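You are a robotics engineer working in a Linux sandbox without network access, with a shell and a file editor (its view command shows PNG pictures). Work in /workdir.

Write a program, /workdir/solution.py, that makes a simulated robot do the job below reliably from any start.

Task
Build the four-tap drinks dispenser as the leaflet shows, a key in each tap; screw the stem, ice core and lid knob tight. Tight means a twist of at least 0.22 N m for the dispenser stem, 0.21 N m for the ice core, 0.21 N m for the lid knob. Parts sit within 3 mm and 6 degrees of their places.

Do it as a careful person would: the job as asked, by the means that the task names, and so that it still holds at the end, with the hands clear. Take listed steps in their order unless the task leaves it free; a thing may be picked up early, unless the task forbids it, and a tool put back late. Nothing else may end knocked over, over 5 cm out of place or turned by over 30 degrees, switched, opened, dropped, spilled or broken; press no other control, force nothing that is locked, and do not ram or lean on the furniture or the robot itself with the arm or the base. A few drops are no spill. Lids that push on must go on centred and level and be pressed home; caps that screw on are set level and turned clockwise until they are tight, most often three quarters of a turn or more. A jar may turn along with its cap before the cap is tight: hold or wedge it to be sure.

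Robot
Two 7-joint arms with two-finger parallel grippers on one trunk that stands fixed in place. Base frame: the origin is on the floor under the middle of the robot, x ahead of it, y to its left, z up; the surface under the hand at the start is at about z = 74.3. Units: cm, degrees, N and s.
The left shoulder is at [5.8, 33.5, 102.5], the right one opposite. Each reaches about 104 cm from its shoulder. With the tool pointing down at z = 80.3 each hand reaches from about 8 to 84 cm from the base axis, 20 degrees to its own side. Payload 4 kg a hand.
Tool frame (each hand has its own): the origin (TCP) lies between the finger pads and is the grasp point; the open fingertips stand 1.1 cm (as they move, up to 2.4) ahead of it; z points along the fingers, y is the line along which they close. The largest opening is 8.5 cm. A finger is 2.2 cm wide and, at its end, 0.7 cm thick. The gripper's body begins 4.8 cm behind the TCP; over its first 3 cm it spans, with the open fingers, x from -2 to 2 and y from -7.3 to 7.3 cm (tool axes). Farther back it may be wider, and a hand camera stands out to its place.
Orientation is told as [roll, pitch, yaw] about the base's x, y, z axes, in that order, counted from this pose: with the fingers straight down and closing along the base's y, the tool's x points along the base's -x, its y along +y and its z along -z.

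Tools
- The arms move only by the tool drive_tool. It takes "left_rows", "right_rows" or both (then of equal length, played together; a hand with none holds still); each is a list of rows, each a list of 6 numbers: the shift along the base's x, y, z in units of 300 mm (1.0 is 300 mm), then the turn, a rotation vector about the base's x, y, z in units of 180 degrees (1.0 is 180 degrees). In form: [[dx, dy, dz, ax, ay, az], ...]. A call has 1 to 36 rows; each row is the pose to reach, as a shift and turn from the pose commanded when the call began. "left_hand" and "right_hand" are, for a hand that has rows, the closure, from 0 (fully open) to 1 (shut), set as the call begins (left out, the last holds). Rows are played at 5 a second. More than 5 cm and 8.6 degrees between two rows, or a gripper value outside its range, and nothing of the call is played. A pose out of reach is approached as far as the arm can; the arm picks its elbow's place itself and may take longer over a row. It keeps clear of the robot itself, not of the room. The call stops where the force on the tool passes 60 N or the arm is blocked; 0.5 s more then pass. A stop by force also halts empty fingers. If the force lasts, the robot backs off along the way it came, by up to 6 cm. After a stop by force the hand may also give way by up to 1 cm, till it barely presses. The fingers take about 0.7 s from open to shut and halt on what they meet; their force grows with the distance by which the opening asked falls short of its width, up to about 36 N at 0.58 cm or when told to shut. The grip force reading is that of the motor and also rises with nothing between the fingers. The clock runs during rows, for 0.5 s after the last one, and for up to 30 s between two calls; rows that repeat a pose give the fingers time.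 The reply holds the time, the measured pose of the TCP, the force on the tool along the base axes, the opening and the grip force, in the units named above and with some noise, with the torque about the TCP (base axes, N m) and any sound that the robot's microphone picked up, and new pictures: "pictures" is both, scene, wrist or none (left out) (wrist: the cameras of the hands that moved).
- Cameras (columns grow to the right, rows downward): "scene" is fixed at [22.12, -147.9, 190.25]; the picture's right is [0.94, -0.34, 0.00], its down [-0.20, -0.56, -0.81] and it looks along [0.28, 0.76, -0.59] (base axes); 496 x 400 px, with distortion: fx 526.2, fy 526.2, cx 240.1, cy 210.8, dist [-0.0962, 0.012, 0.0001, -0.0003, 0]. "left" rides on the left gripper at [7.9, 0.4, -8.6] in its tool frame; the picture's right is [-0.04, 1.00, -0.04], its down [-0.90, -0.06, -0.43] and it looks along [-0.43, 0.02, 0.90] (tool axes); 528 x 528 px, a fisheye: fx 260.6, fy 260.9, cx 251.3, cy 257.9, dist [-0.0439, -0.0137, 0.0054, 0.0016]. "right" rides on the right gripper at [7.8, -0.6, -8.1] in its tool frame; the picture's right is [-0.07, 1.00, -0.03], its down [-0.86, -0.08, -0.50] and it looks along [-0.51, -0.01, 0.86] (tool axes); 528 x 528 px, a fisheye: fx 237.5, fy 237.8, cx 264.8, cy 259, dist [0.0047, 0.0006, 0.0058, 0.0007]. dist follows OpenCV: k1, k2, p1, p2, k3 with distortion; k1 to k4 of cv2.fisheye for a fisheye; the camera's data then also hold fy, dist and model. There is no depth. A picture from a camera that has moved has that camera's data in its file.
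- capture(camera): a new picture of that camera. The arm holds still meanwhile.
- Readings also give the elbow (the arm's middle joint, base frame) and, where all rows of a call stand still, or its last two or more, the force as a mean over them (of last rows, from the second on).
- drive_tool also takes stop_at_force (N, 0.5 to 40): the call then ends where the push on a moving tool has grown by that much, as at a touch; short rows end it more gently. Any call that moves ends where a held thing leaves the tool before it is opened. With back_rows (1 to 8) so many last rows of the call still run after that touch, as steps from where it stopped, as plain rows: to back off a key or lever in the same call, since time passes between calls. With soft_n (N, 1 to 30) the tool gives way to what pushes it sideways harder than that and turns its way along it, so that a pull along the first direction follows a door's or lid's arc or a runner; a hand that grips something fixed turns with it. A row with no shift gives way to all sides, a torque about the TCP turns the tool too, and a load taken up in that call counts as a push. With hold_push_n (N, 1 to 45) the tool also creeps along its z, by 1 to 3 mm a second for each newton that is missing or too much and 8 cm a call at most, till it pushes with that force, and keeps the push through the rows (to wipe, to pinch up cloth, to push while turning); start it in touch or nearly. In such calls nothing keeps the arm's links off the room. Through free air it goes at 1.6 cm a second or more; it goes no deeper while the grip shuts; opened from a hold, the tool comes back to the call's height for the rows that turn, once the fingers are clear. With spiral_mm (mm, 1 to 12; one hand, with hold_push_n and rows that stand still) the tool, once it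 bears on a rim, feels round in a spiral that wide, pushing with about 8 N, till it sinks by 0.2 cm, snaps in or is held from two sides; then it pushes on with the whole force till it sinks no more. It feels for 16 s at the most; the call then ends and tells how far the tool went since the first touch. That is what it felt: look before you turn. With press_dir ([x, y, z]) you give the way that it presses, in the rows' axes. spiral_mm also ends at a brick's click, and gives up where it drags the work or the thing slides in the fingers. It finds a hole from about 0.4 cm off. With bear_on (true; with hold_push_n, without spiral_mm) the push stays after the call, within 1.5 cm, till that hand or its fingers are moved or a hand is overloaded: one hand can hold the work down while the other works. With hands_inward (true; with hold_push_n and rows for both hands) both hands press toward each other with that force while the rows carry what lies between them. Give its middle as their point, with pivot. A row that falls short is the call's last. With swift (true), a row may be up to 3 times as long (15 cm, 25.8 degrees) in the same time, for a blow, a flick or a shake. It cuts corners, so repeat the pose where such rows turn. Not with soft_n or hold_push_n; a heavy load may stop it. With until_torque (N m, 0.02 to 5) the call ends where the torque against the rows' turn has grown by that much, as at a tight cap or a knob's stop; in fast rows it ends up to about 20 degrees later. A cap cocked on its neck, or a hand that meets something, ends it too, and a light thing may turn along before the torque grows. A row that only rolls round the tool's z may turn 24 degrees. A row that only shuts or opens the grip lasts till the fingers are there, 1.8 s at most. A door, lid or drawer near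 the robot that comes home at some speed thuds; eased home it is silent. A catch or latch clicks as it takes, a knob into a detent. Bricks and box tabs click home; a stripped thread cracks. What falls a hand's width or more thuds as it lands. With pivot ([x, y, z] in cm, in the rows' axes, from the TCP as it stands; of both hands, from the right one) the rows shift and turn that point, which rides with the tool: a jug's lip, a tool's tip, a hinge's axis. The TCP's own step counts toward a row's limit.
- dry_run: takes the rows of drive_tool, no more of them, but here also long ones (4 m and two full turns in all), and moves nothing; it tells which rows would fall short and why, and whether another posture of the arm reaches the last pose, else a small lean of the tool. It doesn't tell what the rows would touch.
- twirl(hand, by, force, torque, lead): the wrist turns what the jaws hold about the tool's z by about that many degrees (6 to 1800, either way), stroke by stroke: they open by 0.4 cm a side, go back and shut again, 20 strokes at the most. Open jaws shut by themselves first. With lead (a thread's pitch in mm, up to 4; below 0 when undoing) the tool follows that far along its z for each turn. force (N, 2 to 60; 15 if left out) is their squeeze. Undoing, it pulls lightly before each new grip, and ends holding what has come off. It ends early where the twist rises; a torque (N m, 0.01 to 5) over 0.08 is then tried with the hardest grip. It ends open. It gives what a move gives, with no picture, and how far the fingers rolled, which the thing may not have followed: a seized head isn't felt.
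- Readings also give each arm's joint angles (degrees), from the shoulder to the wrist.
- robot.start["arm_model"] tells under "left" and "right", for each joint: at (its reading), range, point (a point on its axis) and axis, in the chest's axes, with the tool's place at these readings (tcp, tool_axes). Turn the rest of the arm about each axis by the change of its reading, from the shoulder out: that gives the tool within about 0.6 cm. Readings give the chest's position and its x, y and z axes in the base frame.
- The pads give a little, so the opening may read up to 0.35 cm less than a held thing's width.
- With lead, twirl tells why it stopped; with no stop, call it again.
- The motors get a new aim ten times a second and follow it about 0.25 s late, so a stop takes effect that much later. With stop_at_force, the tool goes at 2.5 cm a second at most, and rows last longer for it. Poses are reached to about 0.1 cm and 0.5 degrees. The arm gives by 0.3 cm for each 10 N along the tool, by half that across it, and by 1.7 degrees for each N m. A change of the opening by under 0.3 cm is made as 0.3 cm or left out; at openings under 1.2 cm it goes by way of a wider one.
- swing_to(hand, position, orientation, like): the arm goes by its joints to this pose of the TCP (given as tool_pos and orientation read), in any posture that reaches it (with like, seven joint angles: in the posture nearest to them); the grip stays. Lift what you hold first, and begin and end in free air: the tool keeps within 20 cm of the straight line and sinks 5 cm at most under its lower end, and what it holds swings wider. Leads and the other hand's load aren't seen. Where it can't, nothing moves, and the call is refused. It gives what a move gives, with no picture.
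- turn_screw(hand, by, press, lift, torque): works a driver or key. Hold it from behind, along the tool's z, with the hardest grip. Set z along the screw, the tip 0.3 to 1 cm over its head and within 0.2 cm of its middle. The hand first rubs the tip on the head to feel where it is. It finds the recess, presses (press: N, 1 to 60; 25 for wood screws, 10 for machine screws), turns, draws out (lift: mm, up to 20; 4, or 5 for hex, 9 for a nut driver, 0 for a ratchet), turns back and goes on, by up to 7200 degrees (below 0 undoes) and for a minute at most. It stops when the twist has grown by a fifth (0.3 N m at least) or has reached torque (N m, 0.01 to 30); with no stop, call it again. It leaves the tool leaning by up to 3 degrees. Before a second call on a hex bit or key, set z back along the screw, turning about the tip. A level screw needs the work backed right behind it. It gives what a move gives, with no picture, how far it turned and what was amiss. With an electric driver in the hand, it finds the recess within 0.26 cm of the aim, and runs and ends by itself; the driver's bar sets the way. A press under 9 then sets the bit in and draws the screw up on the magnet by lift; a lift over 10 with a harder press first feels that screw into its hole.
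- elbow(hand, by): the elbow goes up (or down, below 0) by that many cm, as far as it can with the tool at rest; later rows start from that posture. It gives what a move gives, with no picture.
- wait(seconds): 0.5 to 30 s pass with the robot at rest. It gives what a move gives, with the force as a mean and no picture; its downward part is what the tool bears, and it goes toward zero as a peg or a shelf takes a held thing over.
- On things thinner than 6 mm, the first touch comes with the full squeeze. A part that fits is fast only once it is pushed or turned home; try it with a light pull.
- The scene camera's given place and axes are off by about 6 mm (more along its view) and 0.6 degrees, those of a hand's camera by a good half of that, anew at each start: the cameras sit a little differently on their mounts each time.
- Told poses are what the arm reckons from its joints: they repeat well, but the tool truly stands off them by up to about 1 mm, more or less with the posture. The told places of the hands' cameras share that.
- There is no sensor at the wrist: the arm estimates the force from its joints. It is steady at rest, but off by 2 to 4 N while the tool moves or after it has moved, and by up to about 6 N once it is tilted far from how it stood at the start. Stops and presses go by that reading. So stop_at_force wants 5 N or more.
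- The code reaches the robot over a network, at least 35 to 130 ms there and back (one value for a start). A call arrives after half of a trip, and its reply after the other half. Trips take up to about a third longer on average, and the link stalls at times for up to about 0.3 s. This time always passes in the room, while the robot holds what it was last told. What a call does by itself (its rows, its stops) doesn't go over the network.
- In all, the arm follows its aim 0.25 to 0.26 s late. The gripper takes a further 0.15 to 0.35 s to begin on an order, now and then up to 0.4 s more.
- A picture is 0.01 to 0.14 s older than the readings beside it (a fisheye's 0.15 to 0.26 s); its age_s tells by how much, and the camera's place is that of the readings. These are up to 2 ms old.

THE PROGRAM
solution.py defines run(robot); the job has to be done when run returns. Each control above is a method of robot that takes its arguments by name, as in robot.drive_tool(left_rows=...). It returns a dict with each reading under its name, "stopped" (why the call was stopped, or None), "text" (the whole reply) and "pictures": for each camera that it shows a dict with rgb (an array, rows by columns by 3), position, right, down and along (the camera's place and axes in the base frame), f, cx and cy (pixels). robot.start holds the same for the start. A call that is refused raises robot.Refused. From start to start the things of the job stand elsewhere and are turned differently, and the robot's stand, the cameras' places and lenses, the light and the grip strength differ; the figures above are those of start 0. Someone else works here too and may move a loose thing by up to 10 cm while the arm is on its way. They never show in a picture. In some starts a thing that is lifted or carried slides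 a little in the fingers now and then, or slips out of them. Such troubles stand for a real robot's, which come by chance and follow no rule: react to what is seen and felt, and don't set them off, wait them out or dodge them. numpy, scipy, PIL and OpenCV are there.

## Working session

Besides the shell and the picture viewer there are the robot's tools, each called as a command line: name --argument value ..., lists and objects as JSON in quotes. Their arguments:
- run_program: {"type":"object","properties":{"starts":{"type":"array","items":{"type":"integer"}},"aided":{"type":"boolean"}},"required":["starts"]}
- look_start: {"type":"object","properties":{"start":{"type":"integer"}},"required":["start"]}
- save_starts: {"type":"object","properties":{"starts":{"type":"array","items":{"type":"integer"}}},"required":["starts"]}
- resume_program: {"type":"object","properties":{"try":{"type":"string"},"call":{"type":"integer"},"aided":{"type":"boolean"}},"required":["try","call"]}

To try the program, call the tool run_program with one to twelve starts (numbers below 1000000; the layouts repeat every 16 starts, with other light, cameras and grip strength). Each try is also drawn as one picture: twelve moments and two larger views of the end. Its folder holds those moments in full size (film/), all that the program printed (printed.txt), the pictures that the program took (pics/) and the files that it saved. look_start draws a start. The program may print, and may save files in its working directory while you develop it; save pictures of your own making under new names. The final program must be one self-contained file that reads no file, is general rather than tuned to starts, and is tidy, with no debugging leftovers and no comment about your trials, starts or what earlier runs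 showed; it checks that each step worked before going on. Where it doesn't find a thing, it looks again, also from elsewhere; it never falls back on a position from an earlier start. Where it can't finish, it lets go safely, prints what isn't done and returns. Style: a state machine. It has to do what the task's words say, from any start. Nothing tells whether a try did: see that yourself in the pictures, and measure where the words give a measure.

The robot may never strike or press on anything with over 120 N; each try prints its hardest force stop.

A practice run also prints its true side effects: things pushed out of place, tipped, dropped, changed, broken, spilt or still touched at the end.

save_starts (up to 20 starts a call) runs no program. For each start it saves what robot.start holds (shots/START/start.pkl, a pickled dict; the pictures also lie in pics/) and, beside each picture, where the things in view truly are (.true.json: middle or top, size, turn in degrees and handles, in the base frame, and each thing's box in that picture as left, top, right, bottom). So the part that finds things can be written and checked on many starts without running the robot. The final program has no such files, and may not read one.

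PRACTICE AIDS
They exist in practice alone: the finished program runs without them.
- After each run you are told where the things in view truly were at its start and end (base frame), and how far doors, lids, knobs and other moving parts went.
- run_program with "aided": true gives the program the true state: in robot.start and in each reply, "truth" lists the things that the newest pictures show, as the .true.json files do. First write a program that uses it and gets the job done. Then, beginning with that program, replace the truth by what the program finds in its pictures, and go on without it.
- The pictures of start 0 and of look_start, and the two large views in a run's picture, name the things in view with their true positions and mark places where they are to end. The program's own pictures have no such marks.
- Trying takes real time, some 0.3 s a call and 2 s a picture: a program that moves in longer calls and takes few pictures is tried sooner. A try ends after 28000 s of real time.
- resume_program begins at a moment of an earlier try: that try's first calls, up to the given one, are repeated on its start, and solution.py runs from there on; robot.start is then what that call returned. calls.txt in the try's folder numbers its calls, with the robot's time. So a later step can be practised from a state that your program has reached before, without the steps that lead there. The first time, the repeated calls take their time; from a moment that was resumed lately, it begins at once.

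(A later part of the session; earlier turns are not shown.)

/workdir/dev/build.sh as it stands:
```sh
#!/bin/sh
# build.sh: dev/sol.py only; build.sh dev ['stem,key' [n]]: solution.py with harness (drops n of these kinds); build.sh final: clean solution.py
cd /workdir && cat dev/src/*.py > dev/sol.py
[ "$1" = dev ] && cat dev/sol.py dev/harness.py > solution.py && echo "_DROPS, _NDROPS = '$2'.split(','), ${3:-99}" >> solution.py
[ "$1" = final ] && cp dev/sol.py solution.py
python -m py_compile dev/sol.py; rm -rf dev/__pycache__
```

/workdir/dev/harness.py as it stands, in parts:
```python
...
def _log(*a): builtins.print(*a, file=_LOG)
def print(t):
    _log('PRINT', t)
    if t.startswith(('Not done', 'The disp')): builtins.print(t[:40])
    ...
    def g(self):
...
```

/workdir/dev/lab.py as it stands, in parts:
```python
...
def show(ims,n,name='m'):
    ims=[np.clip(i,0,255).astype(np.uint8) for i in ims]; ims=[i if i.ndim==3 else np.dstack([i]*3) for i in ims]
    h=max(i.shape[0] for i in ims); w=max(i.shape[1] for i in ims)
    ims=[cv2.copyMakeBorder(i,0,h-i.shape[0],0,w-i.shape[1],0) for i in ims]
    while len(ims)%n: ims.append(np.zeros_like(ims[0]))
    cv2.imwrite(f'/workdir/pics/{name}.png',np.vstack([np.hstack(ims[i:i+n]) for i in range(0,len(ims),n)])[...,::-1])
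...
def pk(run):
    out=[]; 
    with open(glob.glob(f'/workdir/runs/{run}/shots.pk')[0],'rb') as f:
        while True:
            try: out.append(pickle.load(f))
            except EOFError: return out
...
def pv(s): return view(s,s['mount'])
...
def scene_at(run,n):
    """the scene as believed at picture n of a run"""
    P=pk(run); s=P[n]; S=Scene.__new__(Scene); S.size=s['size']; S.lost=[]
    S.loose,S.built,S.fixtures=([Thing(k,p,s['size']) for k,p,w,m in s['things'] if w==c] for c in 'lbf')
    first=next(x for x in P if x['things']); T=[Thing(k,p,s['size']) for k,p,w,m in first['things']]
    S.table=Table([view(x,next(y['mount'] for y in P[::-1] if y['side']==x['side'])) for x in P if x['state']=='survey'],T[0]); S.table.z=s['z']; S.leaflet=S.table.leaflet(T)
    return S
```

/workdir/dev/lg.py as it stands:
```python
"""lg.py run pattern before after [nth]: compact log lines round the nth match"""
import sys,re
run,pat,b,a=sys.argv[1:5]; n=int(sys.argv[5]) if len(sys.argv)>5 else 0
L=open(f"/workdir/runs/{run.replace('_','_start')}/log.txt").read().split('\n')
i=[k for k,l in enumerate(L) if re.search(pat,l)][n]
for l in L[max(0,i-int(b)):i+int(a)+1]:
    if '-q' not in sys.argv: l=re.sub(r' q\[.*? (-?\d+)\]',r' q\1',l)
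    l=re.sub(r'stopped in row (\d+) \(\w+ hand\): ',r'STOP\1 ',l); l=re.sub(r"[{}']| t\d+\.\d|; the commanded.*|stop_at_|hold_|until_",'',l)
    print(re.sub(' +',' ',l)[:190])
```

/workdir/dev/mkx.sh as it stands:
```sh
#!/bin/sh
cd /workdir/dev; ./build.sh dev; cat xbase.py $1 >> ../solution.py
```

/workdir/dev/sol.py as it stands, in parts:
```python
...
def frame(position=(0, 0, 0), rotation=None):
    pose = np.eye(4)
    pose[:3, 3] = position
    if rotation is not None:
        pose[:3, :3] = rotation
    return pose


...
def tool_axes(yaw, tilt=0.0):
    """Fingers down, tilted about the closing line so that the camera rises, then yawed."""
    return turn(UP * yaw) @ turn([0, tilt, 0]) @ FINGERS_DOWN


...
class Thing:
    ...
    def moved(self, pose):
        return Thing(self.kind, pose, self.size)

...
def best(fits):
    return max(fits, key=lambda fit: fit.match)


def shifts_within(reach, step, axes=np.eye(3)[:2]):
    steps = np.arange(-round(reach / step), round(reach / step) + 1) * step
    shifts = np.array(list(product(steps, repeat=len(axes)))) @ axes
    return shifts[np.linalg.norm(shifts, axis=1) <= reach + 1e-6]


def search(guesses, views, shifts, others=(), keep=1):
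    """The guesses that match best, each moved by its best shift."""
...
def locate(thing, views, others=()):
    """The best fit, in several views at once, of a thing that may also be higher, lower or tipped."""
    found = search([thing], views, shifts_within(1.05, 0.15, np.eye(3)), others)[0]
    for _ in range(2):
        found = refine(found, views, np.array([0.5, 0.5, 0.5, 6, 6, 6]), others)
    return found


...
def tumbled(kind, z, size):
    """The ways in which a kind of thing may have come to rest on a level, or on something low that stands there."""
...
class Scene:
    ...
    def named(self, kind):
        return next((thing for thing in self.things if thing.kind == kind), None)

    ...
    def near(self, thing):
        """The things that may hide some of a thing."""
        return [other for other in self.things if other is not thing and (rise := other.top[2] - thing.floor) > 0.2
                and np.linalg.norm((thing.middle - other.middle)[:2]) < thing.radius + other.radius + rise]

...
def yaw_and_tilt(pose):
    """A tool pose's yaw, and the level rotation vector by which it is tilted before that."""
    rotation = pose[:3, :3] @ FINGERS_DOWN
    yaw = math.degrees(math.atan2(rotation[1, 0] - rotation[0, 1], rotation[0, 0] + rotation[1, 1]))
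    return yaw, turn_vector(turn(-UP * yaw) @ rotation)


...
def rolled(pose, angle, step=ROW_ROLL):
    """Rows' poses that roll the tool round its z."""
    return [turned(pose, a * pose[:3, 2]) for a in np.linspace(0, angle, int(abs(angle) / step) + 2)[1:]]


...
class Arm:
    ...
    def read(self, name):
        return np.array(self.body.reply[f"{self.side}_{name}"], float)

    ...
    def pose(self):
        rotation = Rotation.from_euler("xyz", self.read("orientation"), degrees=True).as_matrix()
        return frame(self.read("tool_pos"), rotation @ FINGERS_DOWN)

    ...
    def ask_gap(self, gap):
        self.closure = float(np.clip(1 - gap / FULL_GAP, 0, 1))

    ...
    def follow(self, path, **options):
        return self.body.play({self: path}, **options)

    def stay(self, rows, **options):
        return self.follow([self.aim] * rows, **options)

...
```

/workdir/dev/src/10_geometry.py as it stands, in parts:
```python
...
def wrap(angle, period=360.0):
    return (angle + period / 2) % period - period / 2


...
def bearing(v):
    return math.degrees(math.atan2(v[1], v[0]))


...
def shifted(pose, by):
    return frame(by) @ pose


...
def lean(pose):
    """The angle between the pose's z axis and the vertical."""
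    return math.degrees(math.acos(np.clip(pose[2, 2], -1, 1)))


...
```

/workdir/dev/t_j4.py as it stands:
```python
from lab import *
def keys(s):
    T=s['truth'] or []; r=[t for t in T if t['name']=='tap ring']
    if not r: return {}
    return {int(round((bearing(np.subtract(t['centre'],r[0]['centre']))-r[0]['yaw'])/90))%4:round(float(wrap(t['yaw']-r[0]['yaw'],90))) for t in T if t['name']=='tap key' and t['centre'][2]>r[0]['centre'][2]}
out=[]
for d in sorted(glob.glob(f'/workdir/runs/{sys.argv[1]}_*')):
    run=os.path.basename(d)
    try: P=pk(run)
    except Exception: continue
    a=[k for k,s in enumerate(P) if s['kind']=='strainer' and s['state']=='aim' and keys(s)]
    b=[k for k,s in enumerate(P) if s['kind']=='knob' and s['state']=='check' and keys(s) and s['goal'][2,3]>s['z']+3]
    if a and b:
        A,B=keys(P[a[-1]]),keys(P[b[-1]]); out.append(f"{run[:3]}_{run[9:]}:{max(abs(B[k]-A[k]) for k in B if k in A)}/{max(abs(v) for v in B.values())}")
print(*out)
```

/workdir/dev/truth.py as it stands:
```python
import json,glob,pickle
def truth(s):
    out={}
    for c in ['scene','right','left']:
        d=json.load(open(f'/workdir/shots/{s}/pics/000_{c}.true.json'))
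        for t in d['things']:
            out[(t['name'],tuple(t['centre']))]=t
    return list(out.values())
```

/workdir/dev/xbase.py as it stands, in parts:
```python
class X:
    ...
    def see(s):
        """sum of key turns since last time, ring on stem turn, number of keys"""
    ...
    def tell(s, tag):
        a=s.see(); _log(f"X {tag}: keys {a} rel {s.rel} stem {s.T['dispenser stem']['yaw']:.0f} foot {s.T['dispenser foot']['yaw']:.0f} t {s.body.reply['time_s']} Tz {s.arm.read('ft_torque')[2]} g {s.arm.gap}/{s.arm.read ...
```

```bash
cd /workdir/dev && cat src/60_arms.py && sed -n '/^def room_at/,$p' src/10_geometry.py && cat lab.py && cat t_kg2.py
```

```text
# ---------------------------------------------------------------- the arms

UPPER_ARM, FOREARM = 42.1, 31.4
EASY_REACH, FULL_REACH = 69.0, 72.0
EASY_BURDEN, FULL_BURDEN = 33.0, 36.2
ROLL_LIMIT = 150.0
ROW_SHIFT, ROW_TURN, ROW_ROLL, ROWS_A_CALL = 4.4, 7.8, 22.0, 36


def yaw_and_tilt(pose):
    """A tool pose's yaw, and the level rotation vector by which it is tilted before that."""
    rotation = pose[:3, :3] @ FINGERS_DOWN
    yaw = math.degrees(math.atan2(rotation[1, 0] - rotation[0, 1], rotation[0, 0] + rotation[1, 1]))
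    return yaw, turn_vector(turn(-UP * yaw) @ rotation)


def yaw_between(start, end):
    return abs(wrap(yaw_and_tilt(end)[0] - yaw_and_tilt(start)[0]))


def wrist_of(poses):
    return poses[..., :3, 3] - WRIST_BACK * poses[..., :3, 2]


def between(start, goal, shares, spin=None):
    """Poses on the way from start to goal: the wrist goes straight and a held part stays upright."""
    (yaw, tilt), (end_yaw, end_tilt) = yaw_and_tilt(start), yaw_and_tilt(goal)
    spin = wrap(end_yaw - yaw) if spin is None else spin
    shares = np.asarray(shares, float)[:, None]
    poses = np.tile(np.eye(4), (len(shares), 1, 1))
    poses[:, :3, :3] = turn(UP * (yaw + spin * shares)) @ turn(tilt + (end_tilt - tilt) * shares) @ FINGERS_DOWN
    poses[:, :3, 3] = wrist_of(start) + (wrist_of(goal) - wrist_of(start)) * shares + WRIST_BACK * poses[:, :3, 2]
    poses[:, 2, 3] = start[2, 3] + (goal[2, 3] - start[2, 3]) * shares[:, 0]
    return poses


def eased(way):
    """Rows' poses that gather speed and lose it again along a way, a function from shares to poses."""
    shares = np.linspace(0, 1, 121)
    probe = way(shares)
    shift = np.linalg.norm(np.diff(probe[:, :3, 3], axis=0), axis=1)
    angle = np.linalg.norm(turn_vector(probe[1:, :3, :3] @ probe[:-1, :3, :3].transpose(0, 2, 1)), axis=1)
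    lengths, speeds = np.r_[0, np.cumsum(np.maximum(shift / ROW_SHIFT, angle / ROW_TURN))], []
    while sum(speeds) < lengths[-1] - 0.004:
        count = len(speeds) + 1
        speeds = [min(1.0, 0.22 + 0.39 * min(k, count - 1 - k)) for k in range(count)]
    return list(way(np.interp(np.cumsum(speeds) * lengths[-1] / sum(speeds), lengths, shares))) if speeds else []


def straight(*poses):
    """Rows' poses from the first of the poses through all the others."""
    return [row for start, goal in zip(poses, poses[1:]) for row in eased(partial(between, start, goal))]


def rolled(pose, angle, step=ROW_ROLL):
    """Rows' poses that roll the tool round its z."""
    return [turned(pose, a * pose[:3, 2]) for a in np.linspace(0, angle, int(abs(angle) / step) + 2)[1:]]


def helix(pose, radius, depth):
    """Rows' poses that circle round a pose as they sink slowly, and end under it."""
    return [shifted(pose, radius * min(1, n / 4, 35 - n) * heading(60 * n) - depth * n / 35 * UP) for n in range(1, 36)]


def arch(heights):
    """The lowest curve without a dip that lies over all the heights."""
    curve = np.array(heights)
    for i, j in combinations(range(len(heights)), 2):
        curve[i:j + 1] = np.maximum(curve[i:j + 1], np.linspace(heights[i], heights[j], j - i + 1))
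    return curve


class Body:
    """The robot, with its latest readings."""

    def __init__(self, robot):
        self.robot, self.reply = robot, robot.start
        self.arms = [Arm(self, "left"), Arm(self, "right")]

    def call(self, control, **arguments):
        try:
            self.reply = getattr(self.robot, control)(**arguments)
        except self.robot.Refused as refusal:
            raise Setback(f"{control} was refused: {refusal}") from refusal
        return self.reply["stopped"]

    def play(self, paths, pictures="none", **options):
        """Take arms through lists of poses, together. Returns why they stopped early, if they did."""
        count = max(len(path) for path in paths.values())
        paths = {arm: path + [path[-1]] * (count - len(path)) for arm, path in paths.items()}
        for first in range(0, count, ROWS_A_CALL):
            last = min(first + ROWS_A_CALL, count)
            for arm, path in paths.items():
                options[f"{arm.side}_hand"] = arm.closure
                options[f"{arm.side}_rows"] = [arm.row(pose) for pose in path[first:last]]
            stopped = self.call("drive_tool", pictures=pictures if last == count else "none", **options)
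            for arm, path in paths.items():
                arm.track(arm.pose if stopped else path[last - 1])
            if stopped and "left the tool" in stopped:
                raise Slipped("it slipped out of the fingers")
            if stopped:
                return stopped
        return None


class Arm:
    """One arm with its gripper and camera."""

    def __init__(self, body, side):
        self.body, self.side = body, side
        self.outward = 1 if side == "left" else -1
        self.shoulder = np.add(body.reply["chest position"], body.reply["arm_model"][side]["point"][1])
        self.mount = np.zeros(6)
        self.closure = 0.0
        self.aim = self.pose
        self.last_view = None

    def read(self, name):
        return np.array(self.body.reply[f"{self.side}_{name}"], float)

    @property
    def pose(self):
        rotation = Rotation.from_euler("xyz", self.read("orientation"), degrees=True).as_matrix()
        return frame(self.read("tool_pos"), rotation @ FINGERS_DOWN)

    @property
    def gap(self):
        return round(float(np.clip(self.read("finger_gap"), 0, FULL_GAP)), 2)

    @property
    def roll(self):
        """How far the last joint stands from its middle, anticlockwise as seen from above."""
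        return -self.outward * self.read("joint angles")[6]

    @property
    def twisted(self):
        """Whether the shoulder has wound itself toward the end of its range."""
        yaw, pitch = self.read("joint angles")[:2]
        return abs(yaw) > (110 if pitch > 12 else 50)

    def row(self, pose):
        """A pose as a shift and a turn from the one that the arm was last told."""
        return np.r_[(pose - self.aim)[:3, 3] / 30, turn_vector(pose[:3, :3] @ self.aim[:3, :3].T) / 180].tolist()

    def track(self, told):
        """Keep the aim between the pose told and the one measured, which friction puts a little off."""
        strayed = np.linalg.norm((self.pose - told)[:3, 3]) > 0.15
        self.aim = between(told, self.pose, [1.0 if strayed else 0.5])[0]

    def ask_gap(self, gap):
        self.closure = float(np.clip(1 - gap / FULL_GAP, 0, 1))

    def posture(self, poses):
        """With the elbow up: the wrist's distance, the forearm's direction, and the wrist's bend and roll."""
        span = wrist_of(poses) - self.shoulder
        reach = np.linalg.norm(span, axis=-1)
        cosine = (FOREARM ** 2 + reach ** 2 - UPPER_ARM ** 2) / (2 * FOREARM * reach)
        slope = np.arcsin(span[..., 2] / reach) - np.arccos(np.clip(cosine, -1, 1))
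        forearm = unit(span * [1, 1, 0]) * np.cos(slope)[..., None] + UP * np.sin(slope)[..., None]
        bend = np.degrees(np.arccos(np.clip((forearm * poses[..., :3, 2]).sum(-1), -1, 1)))
        roll = np.degrees(np.arctan2(poses[..., 1, 0], poses[..., 0, 0]) - np.arctan2(span[..., 1], span[..., 0]))
        return reach, forearm, bend, wrap(roll + 12 * self.outward)

    def burden(self, poses, weight):
        """The torque in N m that the shoulder bears with a weight in the hand."""
        wrist = wrist_of(poses)
        joints = (wrist - FOREARM * self.posture(poses)[1], wrist, poses[..., :3, 3])
        levers = [np.linalg.norm((joint - self.shoulder)[..., :2], axis=-1) / 100 for joint in joints]
        return 19.4 * levers[0] + 19.5 * levers[1] + (10.8 + weight) * levers[2]

    def spin_to(self, goal):
        """The change of yaw to the goal that stays within the wrist's range."""
        joints = self.read("joint angles")
        roll = self.roll - self.outward * joints[4] * math.cos(math.radians(joints[5]))
        rough = self.posture(goal)[3] - roll
        return rough + wrap(yaw_and_tilt(goal)[0] - yaw_and_tilt(self.pose)[0] - rough)

    def within_reach(self, poses, reach):
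        """The poses, drawn level toward the shoulder where the wrist would be farther off than this."""
        span, poses = wrist_of(poses) - self.shoulder, poses.copy()
        beyond = np.hypot(span[..., :1], span[..., 1:2]) - np.sqrt(reach ** 2 - span[..., 2:] ** 2)
        poses[..., :2, 3] -= unit(span[..., :2]) * np.maximum(beyond, 0)
        return poses

    def route(self, goal, balls, pillars, margin=2.0):
        """Rows' poses that rise, cross over everything on the way and come straight down on the goal."""
        start, shares = self.aim, np.linspace(0, 1, 41)
        level = partial(between, start, goal, spin=self.spin_to(goal))
        heights = level(shares)[:, 2, 3]

        def across(at):
            poses = level(at)
            poses[:, 2, 3] = np.interp(at, shares, heights)
            return self.within_reach(poses, FULL_REACH + 0.5)

        for _ in range(2):
            heights = arch(heights + np.maximum(lift_needed(across(shares), balls, pillars, margin), 0))
        first, last = across([0, 1])
        return straight(start, first) + eased(across) + straight(last, goal) + [goal]

    def swing(self, pose, joints):
        """Go to a pose by the joints, in the posture nearest to the given one."""
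        orientation = Rotation.from_matrix(pose[:3, :3] @ FINGERS_DOWN).as_euler("xyz", degrees=True)
        self.body.call("swing_to", hand=self.side, position=pose[:3, 3].tolist(), orientation=orientation.tolist(),
                       like=joints)
        self.aim = self.pose

    def follow(self, path, **options):
        return self.body.play({self: path}, **options)

    def stay(self, rows, **options):
        return self.follow([self.aim] * rows, **options)

    def sink(self, depth, aside=0.0, step=0.2):
        """Go down gently, till something is touched."""
        self.follow([shifted(self.aim, aside - z * UP) for z in np.arange(step / 2, depth, step)], stop_at_force=6)

    def view(self):
        """The picture that came with the latest call."""
        self.last_view = View(self.body.reply["pictures"][self.side], self.side, self.pose, self.gap, self.mount)
        return self.last_view

    def go(self, path, **options):
        """Follow a path through free air."""
        if stopped := self.follow(path, **options):
            raise Setback(f"the {self.side} arm was stopped: {stopped}")

    def look(self, path):
        """Follow a path through free air and take a picture at its end."""
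        self.go(path + path[-1:], pictures="wrist")
        return self.view()


def room_at(points, pillars):
    """The level distance from points to the nearest of the pillars (x, y, radius, top)."""
    room = np.full(points.shape[:-1], np.inf)
    for x, y, radius, _ in pillars:
        room = np.minimum(room, np.hypot(points[..., 0] - x, points[..., 1] - y) - radius)
    return room


def ball_gaps(poses, balls, pillars):
    """For each pose, ball and nearby pillar: how far beside it, and how far above it, the ball's middle is."""
    middles = (np.einsum("nij,bj->nbi", poses[:, :3, :3], balls[:, :3]) + poses[:, None, :3, 3]).astype(np.float32)
    beside = cKDTree(middles[:, ::3, :2].reshape(-1, 2)).query(pillars[:, :2])[0] - pillars[:, 2]
    x, y, radius, top = pillars[beside <= max(beside.min(), 0) + 18].T.astype(np.float32)
    return np.maximum(np.hypot(middles[..., :1] - x, middles[..., 1:2] - y) - radius, 0), middles[..., 2:] - top


def clearance(poses, balls, pillars):
    """For each pose, the least distance between the balls that ride with it and the pillars."""
    beside, above = ball_gaps(poses, balls, pillars)
    return (np.hypot(beside, np.maximum(above, 0)).min(2) - balls[:, 3]).min(1)


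def lift_needed(poses, balls, pillars, margin):
    """How far each pose has to rise for its balls to clear the pillars by the margin."""
    beside, above = ball_gaps(poses, balls, pillars)
    overlap = (balls[:, 3:] + margin) ** 2 - beside ** 2
    return np.where(overlap > 0, np.sqrt(np.abs(overlap)) - above, -np.inf).max((1, 2))


import sys,pickle,glob,os; sys.path.insert(0,'/workdir/dev')
from sol import *
import sol
np.set_printoptions(precision=2,suppress=True,linewidth=200)
def shots(run): return pickle.load(open(f'/workdir/runs/{run}/shots.pkl','rb'))
def view(s,mount=np.zeros(6)):
    if 'picture' in s: return View(s['picture'],s['side'],s['tool'],s['gap'],mount)
    h=s['cam']; r=s['read']
    return View(s,h,frame(r[h+'_tool_pos'],Rotation.from_euler('xyz',r[h+'_orientation'],degrees=True).as_matrix()@FINGERS_DOWN),r[h+'_finger_gap'],mount)
def show(ims,n,name='m'):
    ims=[np.clip(i,0,255).astype(np.uint8) for i in ims]; ims=[i if i.ndim==3 else np.dstack([i]*3) for i in ims]
    h=max(i.shape[0] for i in ims); w=max(i.shape[1] for i in ims)
    ims=[cv2.copyMakeBorder(i,0,h-i.shape[0],0,w-i.shape[1],0) for i in ims]
    while len(ims)%n: ims.append(np.zeros_like(ims[0]))
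    cv2.imwrite(f'/workdir/pics/{name}.png',np.vstack([np.hstack(ims[i:i+n]) for i in range(0,len(ims),n)])[...,::-1])
NAMES={'dispenser foot':'foot','drip pan':'drip pan','drip grid':'drip grid','tap ring':'tap ring','tap key':'key','rubber seal':'seal','glass globe':'globe','strainer ring':'strainer','dispenser lid':'lid','dispenser stem':'stem','ice core':'ice core','lid knob':'knob','key block':'key block'}
from truth import truth
def true_size(s):
    T={t['name']:t for t in truth(s)}; T0={t['name']:t for t in truth(0)}
    f=lambda T:sum(T[n]['size'][0] for n in('drip pan','drip grid','tap ring','dispenser foot','dispenser lid','glass globe'))+T['ice core']['size'][2]+T['dispenser stem']['size'][2]
    return f(T)/f(T0)
def true_things(tr,size):
    return [Thing(NAMES[t['name']],frame([*t['centre'][:2],t['foot_top_z'][0]],turn(UP*t['yaw'])),size) for t in tr if t['name'] in NAMES]
def overlay(v,things,px=440,others=(),pad=14):
    P=np.vstack([v.project(t.point(t.shape.skin)) for t in things[:1]]); lo=P.min(0)-pad; hi=P.max(0)+pad; w=(hi-lo).max(); lo=(lo+hi)/2-w/2; k=px/w
    im=cv2.warpAffine(v.rgb,np.array([[k,0,-lo[0]*k],[0,k,-lo[1]*k]]),(px,px),flags=cv2.INTER_CUBIC); im=np.clip(im,0,255).astype(np.uint8)
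    for t,col in zip(things,[(255,0,255),(0,255,255),(255,0,0)]*9):
        for p in v.project(t.edges(v,[o for o in others if o is not t])[0]): cv2.circle(im,tuple(np.round((p-lo)*k*8).astype(int)),8,col,-1,cv2.LINE_AA,3)
    return im
def pk(run):
    out=[]; 
    with open(glob.glob(f'/workdir/runs/{run}/shots.pk')[0],'rb') as f:
        while True:
            try: out.append(pickle.load(f))
            except EOFError: return out
_shots=shots
def shots(run): return _shots(run) if os.path.exists(f'/workdir/runs/{run}/shots.pkl') else [s for s in pk(run) if s['state']=='survey']
def pv(s): return view(s,s['mount'])
def mine(s):
    t=[Thing(k,p,s['size']) for k,p,w,m in s['things'] if m]
    if t and s['held'] is not None: t[0].pose=s['tool']@s['held']
    return t
class FakeRobot:
    start=pickle.load(open('/workdir/shots/0/start.pkl','rb'))
def scene_at(run,n):
    """the scene as believed at picture n of a run"""
    P=pk(run); s=P[n]; S=Scene.__new__(Scene); S.size=s['size']; S.lost=[]
    S.loose,S.built,S.fixtures=([Thing(k,p,s['size']) for k,p,w,m in s['things'] if w==c] for c in 'lbf')
    first=next(x for x in P if x['things']); T=[Thing(k,p,s['size']) for k,p,w,m in first['things']]
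    S.table=Table([view(x,next(y['mount'] for y in P[::-1] if y['side']==x['side'])) for x in P if x['state']=='survey'],T[0]); S.table.z=s['z']; S.leaflet=S.table.leaflet(T)
    return S
from lab import *
ims=[]
for run,n in (('027_start23',113),('042_start40',91),('044_start34',93)):
    P=pk(run); S=scene_at(run,n); V=[pv(s) for s in P[n:n+3]]
    T=[t for t in P[n]['truth'] if t['name']=='tap key' and 2<t['centre'][2]-S.table.z<6][0]; c=np.array(T['centre'])
    S.built=[t for t in S.built]; F=sorted(S.strays('key',V),key=lambda t:-t.match)[:4]
    print(run,S.built[0].at,[(float(round(t.match,2)),round(lean(t.pose)),(t.middle-c).round(1).tolist()) for t in F])
    G=[g.moved(shifted(g.pose,c-g.middle)) for g in tumbled('key',0,S.size) if g.floor<.1]; near=S.near(G[0])
    B=sorted([locate(g,V,near) for g in search(G,V,shifts_within(.3,.15),near,5)],key=lambda t:-t.match); print(' best',[(float(round(t.match,2)),round(lean(t.pose)),round(unhidden(t,V,near),2)) for t in B[:3]])
    ims+=[overlay(v,B[:1],260,near,pad=25) for v in V]
show(ims[0::3]+ims[1::3]+ims[2::3],3) if 0 else show(ims,6)
```

```bash
cd /workdir/dev && sed -n '/^def hand_balls/,/^def room_at/p' src/10_geometry.py; grep -n "def tool_axes" -A4 src/10_geometry.py; cat > t_kg3.py <<'E'
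from lab import *
ims=[]; C={}
for run,n in (('027_start23',113),('042_start40',91),('044_start34',93),('048_start65',97)):
    P=pk(run); S=scene_at(run,n); V=[pv(s) for s in P[n:n+3]]; ring=S.named('tap ring')
    T=[t for s in P[n:n+3] for t in s['truth'] if t['name']=='tap key' and 2<t['centre'][2]-S.table.z<6][0]; c=np.array(T['centre'])
    R=[t for t in P[n]['truth'] if t['name']=='tap ring'][0]
    G=[g.moved(shifted(g.pose,c-g.middle)) for g in tumbled('key',0,S.size) if g.floor<.1]; near=S.near(G[0])
    B=best([locate(g,V,near) for g in search(G,V,shifts_within(.3,.15),near,5)]); b=bearing(c-ring.at)
    print(run,P[n]['state'],'site',ring.at,'r',np.linalg.norm((c-ring.at)[:2]).round(1),'bearing',round(b),'from tap',round(wrap(b-R['yaw'],90)),'axis-radial',round(wrap(bearing(B.pose[:3,2])-b)),'lean',round(lean(B.pose)),T['tilt'],'z',(c[2]-S.table.z)/S.size,T.get('foot_top_z')[0]-S.table.z)
    print('   other keys',[(np.round(np.subtract(t['centre'],ring.at),1).tolist(),t['tilt']) for t in P[n]['truth'] if t['name']=='tap key' and t['centre'][2]-S.table.z<2])
    C[run]=(n,B.pose)
pickle.dump(C,open('kg.pkl','wb'))
show([cv2.resize(pv(s).rgb,(400,400)) for s in P[93:100]],4)
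E
python t_kg3.py
```

```text
def hand_balls(gap):
    """Balls (x, y, z, radius) in the tool frame that fill the hand and the wrist."""
    half, tip = gap / 2, fingertip(gap)
    finger = [(x, half + 0.37, tip - z, 0.42) for x in (-0.75, 0, 0.75) for z in np.linspace(0.35, 3.5, 6)]
    finger += [(0, half + 0.7, tip - z, 0.7) for z in (1.4, 2.3, 3.2)]
    for (y0, z0), (y1, z1), xs in (((half + 0.8, tip - 4.5), (1.3, -7.7), (-1.25, 0, 1.25)),
                                   ((half + 2.2, tip - 4.8), (6.0, tip - 9.0), (-0.7, 0.7))):
        finger += [(x, y0 + (y1 - y0) * t, z0 + (z1 - z0) * t, 0.8) for x in xs for t in np.linspace(0, 1, 5)]
    finger += [(0, 0.9, -6.8, 2.1), (0, 3.2, -8.3, 2.0), (6.8, 3.0, -15.3, 2.2)]
    body = [(0, 0, -10.0, 3.2), (-4.2, 0, -10.0, 2.4), (6.8, 0, -15.3, 2.2), (8.2, 0, -9.9, 2.3)]
    body += [(0, 0, -z, 4.2) for z in (12.5, 16, 20, 24)] + [(0, 0, -28, 5.0), (0, 0, -WRIST_BACK, 6.0)]
    return np.array(finger + [(x, -y, z, r) for x, y, z, r in finger] + body)


# ---------------------------------------------------------------- clearances

def room_at(points, pillars):
108:def tool_axes(yaw, tilt=0.0):
109-    """Fingers down, tilted about the closing line so that the camera rises, then yawed."""
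110-    return turn(UP * yaw) @ turn([0, tilt, 0]) @ FINGERS_DOWN
111-
112-
027_start23 find site [ 57.88 -60.95  84.32] r 6.3 bearing -150 from tap 40 axis-radial 77 lean 103 67 z 3.9662372141971947 2.1584241885144024
   other keys [([7.1, 11.1, -8.7], 103)]
042_start40 find site [56.88  1.91 82.99] r 6.2 bearing 122 from tap 5 axis-radial -119 lean 99 103 z 3.7678824240840254 2.6683652903959825
   other keys []
044_start34 find site [ 66.13 -26.91  83.41] r 4.7 bearing -124 from tap -7 axis-radial 78 lean 101 103 z 3.673438121936588 2.402634635635181
   other keys [([8.5, 11.1, -8.6], 103)]
048_start65 find site [ 60.97 -12.83  84.26] r 5.6 bearing -175 from tap 38 axis-radial 141 lean 97 103 z 3.6857697868584625 2.6383330798703497
   other keys []
```

View /workdir/pics/m.png

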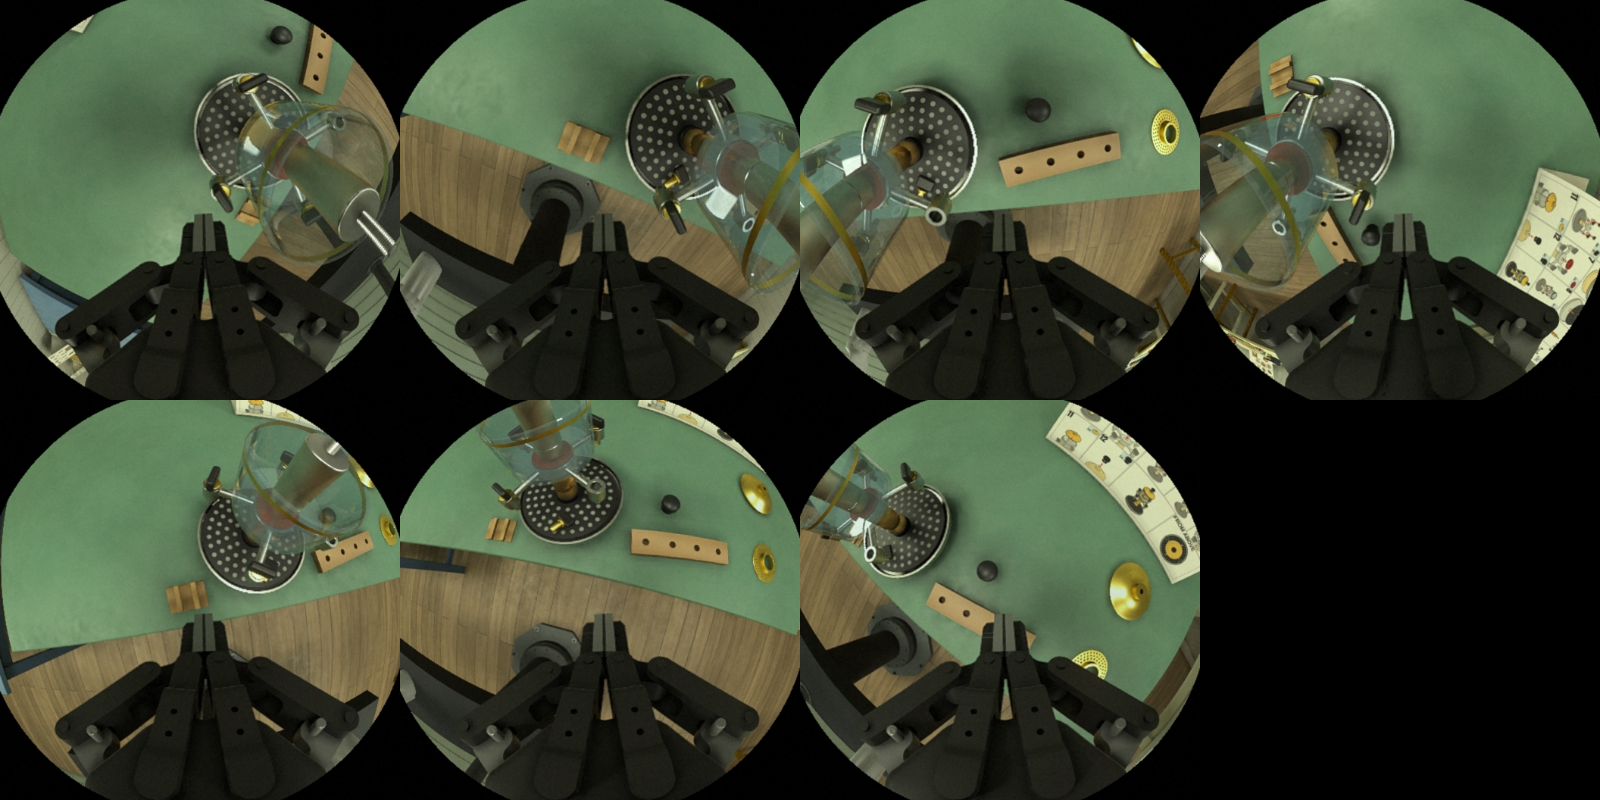

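```bash
cd /workdir/dev && for i in "" 1 2 3 4; do echo "--- exp$i"; tail -9 exp$i.py | cut -c1-190; done; ls -d ../runs/0[23]* | sed 's/.*runs.//' | awk -F_ '{c[$1]++} END{for(k in c) if(c[k]==1) printf k" "}'; echo; python t_j4.py '04[2-8]'
```

```text
--- exp
    if b.move(h,Q,R2,step=3,hold=3)['stopped']: raise SystemExit
    t=TT(b,name,b.P[h]); c=np.array(t['centre']); b.move(h,b.P[h]+[*(goal-c[:2]),0],hold=3); b.snap(h,name+' over')
    dz=t['foot_top_z'][0]-74.3-zend
    b.move(h,b.P[h]-dz*Z,step=.4,stop_at_force=F); TT(b,name,b.P[h],'down')
    if push: r=still(b,h,12,hold_push_n=push); extra(r); TT(b,name,b.P[h],'pushed')
    b.snap(h,name+' down')
    b.move(h,grip=cl(pre),hold=5); extra(b.last); b.sync(h); b.move(h,[*b.P[h][:2],zc],hold=3); b.snap(h,name+' after'); TT(b,name,b.P[h],'after')
def quiet(s,h,tag=''):
    l=s.last; print(tag,h[0],l[h+'_tool_pos'],'F',l.get(h+'_mean force',l[h+'_ft_force']),(l['stopped'] or '')[28:60])
--- exp1
    f=open('log.txt','w')
    def roll(a,step,**k):
        n=max(1,round(abs(a)/step)); return robot.drive_tool(right_rows=[[0,0,0,0,0,-a*(i+1)/n/180] for i in range(n)],**k)
    def hand(c,**k): return robot.drive_tool(right_rows=[[0]*6]*6,right_hand=c,**k)
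    rep('a',roll(100,10,hold_push_n=5,pictures='scene'))
    hand(0.48); roll(-100,20); rep('regrip',hand(1.0,pictures='scene'))
    for k in range(12):
        r=roll(20,10,hold_push_n=5,pictures='scene'); rep(f'turn{120+20*k}',r)
        rep('   open',hand(0.48,pictures='scene')); roll(-20,20); rep('   shut',hand(1.0,pictures='scene'))
--- exp2
    roll(100,10,hold_push_n=5); hand(0.48); roll(-100,20); ch(hand(1.0,**P))
    V={'fast p5':(22,dict(hold_push_n=5)),'slow p5':(10,dict(hold_push_n=5)),'slow p20':(10,dict(hold_push_n=20)),'slow p1':(10,dict(hold_push_n=1)),'slow none':(10,{})}
    for rep in range(3):
        for name,(step,k) in V.items():
            a=ch(roll(to(112),step,**k,**P)); y=st['y']; b=ch(hand(1.0,25,**P)); c=ch(roll(to(-160),22,hold_push_n=3,**P))
            print(name,a,'dwell',b,'back',c,y,file=f,flush=True)
        a=ch(roll(to(120),22,hold_push_n=5,**P)); o=[]
        for n in (5,5,15): o+=[ch(hand(0.48,n,**P)),st['y']]
        print('open',a,o,ch(hand(1.0,**P)),st['y'],ch(roll(to(-160),22,hold_push_n=3,**P)),file=f,flush=True)
--- exp3
    R={n:[] for n in V}
    for rep in range(10):
        for name,(step,k) in V.items():
            if 'light' in name: g=hand(k['right_hand'])['right_grasp_force']
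            for y in ((-70,-170) if 'outside' in name else (110,-170)):
                a=ch(roll(to(y),step,**k,**P)); e=to(y)
                R[name].append(('.' if a in '0123' else a)+(f'/{e:.0f}' if abs(e)>2 else ''))
            if 'light' in name: hand(1.0)
        open('log.txt','w').write('\n'.join(f"{n}: {' '.join(v)}" for n,v in R.items())+f' grip {g}')
--- exp4
    to=lambda y:(st['y']-y+180)%360-180
    roll(100,10,hold_push_n=5); hand(0.48); roll(-100,20); ch(hand(1.0,**P))
    def line(r):
        c=ch(r); y=lambda n:[int(t['yaw']) for t in r['truth'] if t['name']==n][0]
        return f"{r['right_orientation'][2]:.0f}>{y('ice core')} s{y('dispenser stem')} T{r['right_ft_torque'][2]:.1f}"+('' if c in '01' else f' K{c}')+(' '+r['heard'] if r.get('heard') else
    for step,n in ((4,24),(12,8)):
        ch(roll(to(165),10,**P))
        print(' | '.join(line(roll(step,step,**P)) for _ in range(n)),file=f,flush=True)
        print('back',' | '.join(line(roll(-12,12,**P)) for _ in range(7)),file=f,flush=True)
020 030 031 032 033 024 034 035 036 037 028 038 029 039 
042_33:1/2 042_34:1/2 042_35:0/1 042_36:1/2 042_37:6/9 042_38:1/2 042_39:0/2 042_42:4/4 042_43:0/2 042_44:3/3 042_46:1/2 044_51:1/2 044_58:1/2 044_61:2/1 047_64:1/3 047_66:1/3 047_68:0/2 047_70:1/1 047_71:1/2 047_74:1/1 047_76:1/3 047_78:1/4 048_67:0/1 048_69:1/2 048_72:0/1 048_76:0/1
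```

```bash
cd /workdir/dev && python lg.py 048_67 'KEYS' 27 0 | cut -c1-150 | head -21; sed -n '236,239p' ../runs/048_start65/calls.txt | cut -c1-120
cat > exp10.py <<'E'
def run(robot):
    x=X(robot); arm=x.arm; arm.ask_gap(arm.gap); x.tell('start'); w=arm.gap
    for rep in range(45):
        axis=np.array(x.T['ice core']['centre'][:2])+[0,-.05]
        c=frame([*axis,arm.pose[2,3]],tool_axes(yaw_and_tilt(arm.pose)[0])); b=rolled(c,arm.roll-100)
        try:
            arm.follow([c]+b); arm.follow(b[-1:]); arm.ask_gap(0); arm.stay(6); a=x.see()
            arm.follow(rolled(arm.aim,9,2)); T=arm.read('ft_torque')[2]; b=x.see(); arm.ask_gap(w); arm.stay(4); c=x.see()
            _log(f"X {rep} shut {a} roll {b} open {c} T {T-arm.read('ft_torque')[2]:.2f} rel {x.rel} foot {x.T['drip pan']['yaw']:.0f}")
        except Setback as e: _log('X !',e); arm.ask_gap(w); arm.stay(4)
E
./mkx.sh exp10.py
```

```text
 c218 r 13 [64.87 -23.06 95.51] [0.1 0.1 -14.8] F[0.6 -1.3 -0.3] T[0.09 0.18 0.14] g4.32/0.0 q129 
 c219 r 1 [64.98 -23.0 95.79] [0.1 0.1 -15.0] F[-0.7 -0.6 -1.6] T[-0.06 0.12 -0.05] g4.32/0.0 q129 
 c220 r 6 [64.99 -23.04 95.82] [0.1 0.0 -15.0] F[-0.9 -1.4 -1.3] T[-0.07 0.14 -0.01] g2.96/40.7 q129 
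 c221 r 19 push_n: 5 torque: 0.3 [64.9 -22.99 95.76] [-0.1 0.2 -140.4] F[0.8 0.1 -0.4] T[0.13 0.17 -0.23] g2.91/40.8 q14 STOP10 the torque grew by the
 c222 r 4 [64.9 -22.99 95.76] [-0.1 0.2 -140.4] F[0.2 -0.3 -0.8] T[0.16 0.2 -0.02] g4.32/0.1 q14 
 c223 r 8 [65.02 -23.09 95.72] [0.2 -0.1 -4.0] F[-0.5 0.2 0.6] T[-0.01 0.01 0.0] g4.32/0.1 q139 
 c224 r 1 [64.94 -23.0 95.8] [0.1 -0.1 -4.7] F[0.1 -0.4 -0.7] T[0.1 0.13 0.13] g4.32/0.1 q138 
 c225 r 6 [64.9 -23.0 95.69] [-0.2 0.2 -4.7] F[-1.3 -1.3 -0.3] T[0.21 -0.02 0.27] g2.96/40.8 q138 
 c226 r 19 push_n: 5 torque: 0.3 [64.99 -23.06 95.65] [-0.1 -0.1 -19.2] F[-0.4 -1.0 0.2] T[0.06 0.1 -0.32] g2.91/40.6 q125 STOP2 the torque grew by th
 c227 r 4 [64.98 -23.03 95.65] [-0.1 -0.1 -18.4] F[0.7 -1.0 -0.1] T[0.15 0.2 0.03] g4.32/0.1 q126 
 c228 r 3 [64.96 -23.01 95.61] [0.0 -0.1 6.2] F[-0.6 0.1 0.8] T[-0.12 -0.18 0.03] g4.32/0.1 q149 
 c229 r 1 [64.98 -23.02 95.68] [0.0 -0.2 6.1] F[-0.8 0.2 0.8] T[-0.14 -0.19 0.03] g4.32/0.0 q149 
 c230 r 6 [64.94 -23.0 95.65] [-0.2 0.1 6.0] F[-0.5 -2.2 0.3] T[-0.05 0.04 0.11] g2.96/40.6 q149 
 c231 r 19 push_n: 5 torque: 0.3 [64.95 -23.01 95.65] [0.0 0.1 1.5] F[-1.6 -2.8 -1.5] T[0.24 0.19 -0.53] g2.91/40.5 q145 STOP2 the torque grew by the 
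 c232 r 5 [65.12 -23.02 95.63] [0.0 0.1 -5.8] F[2.9 -1.8 -0.1] T[-0.02 0.09 0.42] g2.96/40.7 q139 
 c233 r 4 [65.12 -23.02 95.63] [0.0 0.1 -5.9] F[-0.3 -0.6 -0.1] T[-0.03 0.06 -0.04] g4.35/0.1 q138 
 c234 r 2 [64.87 -23.01 95.69] [0.1 -0.1 8.2] F[-0.1 0.6 0.4] T[-0.13 0.08 0.12] g4.35/0.0 q149 
 c235 r 1 [64.86 -22.98 95.64] [0.0 0.0 8.7] F[0.5 0.5 0.9] T[-0.09 0.12 0.16] g4.32/0.1 q149 
 c236 r 6 [64.86 -23.02 95.64] [0.0 0.0 8.6] F[0.8 -1.2 1.2] T[-0.05 0.11 0.17] g2.96/40.5 q149 
 c237 r 5 [65.0 -23.0 95.63] [-0.1 -0.3 0.2] F[3.9 -2.5 0.0] T[0.04 0.11 0.36] g2.91/40.8 q141 
 c238 r 4 [65.0 -23.0 95.63] [-0.1 -0.3 0.2] F[-0.2 -1.1 -0.1] T[0.02 0.1 0.01] g4.32/0.1 q141 
236 676.4 s drive_tool
237 678.2 s drive_tool
238 679.3 s drive_tool
239 680.0 s drive_tool
```

resume_program --try "048_start65" --call 237 --aided true

```text
start 65: the program ran to its end; ended at 1019 s after 361 calls; force stops 0; side effects: none; picture: runs/049_start65/film.png
truly, at the start (base frame, cm): dispenser foot middle [67.6, -15.4, 77.2], turned -114.0 degrees; drip pan middle [80.2, 8.4, 75.1], turned -107.0 degrees; drip grid middle [77.3, -29.6, 75.5], turned -92.0 degrees; tap ring middle [63.2, 21.5, 76.2], turned -39.0 degrees; tap key middle [55.8, -26.4, 76.6], turned -33.0 degrees; tap key middle [56.5, -30.8, 76.6], turned -75.0 degrees; tap key middle [57.3, -35.2, 76.6], turned -147.0 degrees; tap key middle [58.1, -39.6, 76.6], turned 35.0 degrees; rubber seal middle [53.6, -0.9, 75.7], turned -86.0 degrees; glass globe middle [88.5, 25.6, 78.6], turned -67.0 degrees; strainer ring middle [60.9, -54.1, 75.1], turned -74.0 degrees; dispenser lid middle [77.5, -51.6, 76.3], turned -92.0 degrees; dispenser stem middle [64.3, 4.9, 80.3], turned -93.0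 degrees; ice core middle [67.2, -41.3, 80.5], turned -65.0 degrees; lid knob middle [63.6, -29.5, 75.9], turned -88.0 degrees; key block middle [56.9, -33.0, 75.2], turned -80.0 degrees
truly, at the end (base frame, cm): dispenser foot middle [61.0, -12.8, 77.2], turned -103.0 degrees; drip pan middle [61.0, -12.9, 76.7], turned -124.0 degrees; drip grid middle [61.0, -12.7, 77.4], turned -77.0 degrees; tap ring middle [61.0, -12.8, 86.2], turned -44.0 degrees; tap key middle [56.1, -14.0, 78.1], turned -134.0 degrees; tap key middle [65.9, -7.7, 88.2], turned -51.0 degrees; tap key middle [66.1, -17.8, 88.2], turned -132.0 degrees; tap key middle [55.9, -7.8, 88.2], turned 59.0 degrees; rubber seal middle [61.1, -12.8, 88.3], turned -132.0 degrees; glass globe middle [61.0, -12.8, 92.8], turned -131.0 degrees; strainer ring middle [60.9, -54.1, 75.1], turned -74.0 degrees; dispenser lid middle [77.5, -51.6, 76.3], turned -92.0 degrees; dispenser stem middle [61.0, -12.8, 84.6], turned 35.0 degrees; ice core middle [61.0, -12.8, 95.3], turned 47.0 degrees; lid knob middle [63.6, -29.5, 75.9], turned -88.0 degrees; seal rest middle [54.0, -0.6, 74.9], turned -90.0 degrees
```

```bash
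cd /workdir/runs && grep '^X' 049_start65/log.txt | cut -c1-110 | awk 'NR<=8 || NR%4==0'; grep -c thud 049_start65/log.txt; grep -v '^X' 049_start65/log.txt | sed -E 's/ q\[.* (-?[0-9]+)\]/ q\1/' | cut -c1-150 | sed -n '1,5p;60,65p'; tail -2 049_start65/printed.txt | cut -c1-200
```

```text
X start: keys (0, 0, 4) rel 29 stem 42 foot -102 t 678.2 Tz -0.07 g 4.51/0.0 roll 139 z 97.83
X 0 shut (0, 0, 3) roll (2, 0, 3) open (0, 0, 3) T 0.62 rel 25 foot -123
X 1 shut (0, 0, 3) roll (1, 0, 3) open (0, 0, 3) T 0.71 rel 24 foot -123
X 2 shut (0, 0, 3) roll (3, -1, 3) open (0, 0, 3) T 0.68 rel 24 foot -123
X 3 shut (0, 0, 3) roll (1, 0, 3) open (1, 0, 3) T 0.57 rel 23 foot -123
X 4 shut (0, 0, 3) roll (0, 0, 3) open (1, 1, 3) T 0.58 rel 24 foot -123
X 5 shut (0, 0, 3) roll (0, 0, 3) open (0, 0, 3) T 0.51 rel 23 foot -123
X 6 shut (0, 0, 3) roll (3, -1, 3) open (0, 0, 3) T 0.53 rel 23 foot -123
X 10 shut (0, 0, 3) roll (3, -1, 3) open (0, 0, 3) T 0.60 rel 21 foot -123
X 14 shut (0, 0, 3) roll (0, 0, 3) open (0, 0, 3) T 0.59 rel 21 foot -123
X 18 shut (0, 0, 3) roll (0, 1, 3) open (0, 0, 3) T 0.40 rel 20 foot -124
X 22 shut (0, 0, 3) roll (0, 0, 3) open (0, 0, 3) T 0.48 rel 18 foot -124
X 26 shut (0, 0, 3) roll (3, -1, 3) open (0, 0, 3) T 0.55 rel 17 foot -124
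X 30 shut (0, 0, 3) roll (3, -1, 3) open (0, 0, 3) T 0.69 rel 16 foot -124
X 34 shut (0, 0, 3) roll (0, 0, 3) open (2, 0, 3) T 0.77 rel 14 foot -124
X 38 shut (0, 0, 3) roll (0, 0, 3) open (2, 0, 3) T 0.73 rel 13 foot -124
X 42 shut (0, 0, 3) roll (3, -1, 3) open (0, 0, 3) T 0.62 rel 13 foot -124
1
   c1 t679.5 r 3  [61.12 -12.89 97.8] [-0.2 0.0 -30.9] F[0.5 -0.1 -1.1] T[-0.03 0.13 0.09] g4.51/0.1 q110  
   c2 t680.3 r 1  [61.01 -12.82 97.83] [0.2 0.0 -30.7] F[0.1 -1.3 -1.3] T[0.14 0.01 -0.03] g4.51/0.1 q110  
   c3 t682.6 r 6  [61.01 -12.81 97.86] [0.2 0.0 -30.7] F[0.4 -0.4 -0.9] T[0.03 0.05 0.01] g3.11/44.2 q110  {'heard': 'thud'}
   c4 t684.2 r 5  [60.94 -12.76 97.86] [0.1 -0.1 -38.3] F[-0.1 -0.8 -0.1] T[0.1 0.22 0.65] g3.15/44.7 q103  
   c5 t686.2 r 4  [61.02 -12.81 97.87] [0.1 0.0 -39.4] F[2.8 -0.2 1.1] T[-0.13 0.38 0.03] g4.55/0.1 q102  
   c60 t770.8 r 4  [60.93 -12.82 97.84] [0.0 0.0 -52.6] F[1.7 1.4 -2.3] T[-0.3 0.23 0.0] g4.55/0.0 q90  
   c61 t771.8 r 2  [61.02 -12.95 97.83] [0.1 0.0 -43.2] F[2.7 -0.1 -2.7] T[-0.04 0.4 -0.03] g4.55/0.1 q99  
   c62 t772.6 r 1  [61.07 -12.87 97.86] [0.1 0.0 -42.7] F[2.9 0.1 -3.0] T[-0.15 0.32 0.07] g4.55/0.0 q99  
   c63 t774.7 r 6  [61.07 -12.87 97.86] [0.1 0.0 -42.7] F[2.6 0.1 -2.7] T[-0.24 0.28 0.12] g3.15/45.5 q99  
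   c64 t776.3 r 5  [61.04 -12.85 97.86] [0.0 0.1 -51.3] F[2.2 3.1 -2.5] T[-0.33 0.26 0.36] g3.15/45.5 q92  
   c65 t778.1 r 4  [61.04 -12.85 97.86] [0.0 0.1 -51.8] F[1.8 2.9 -2.5] T[-0.57 0.17 0.09] g4.55/0.0 q91  
```

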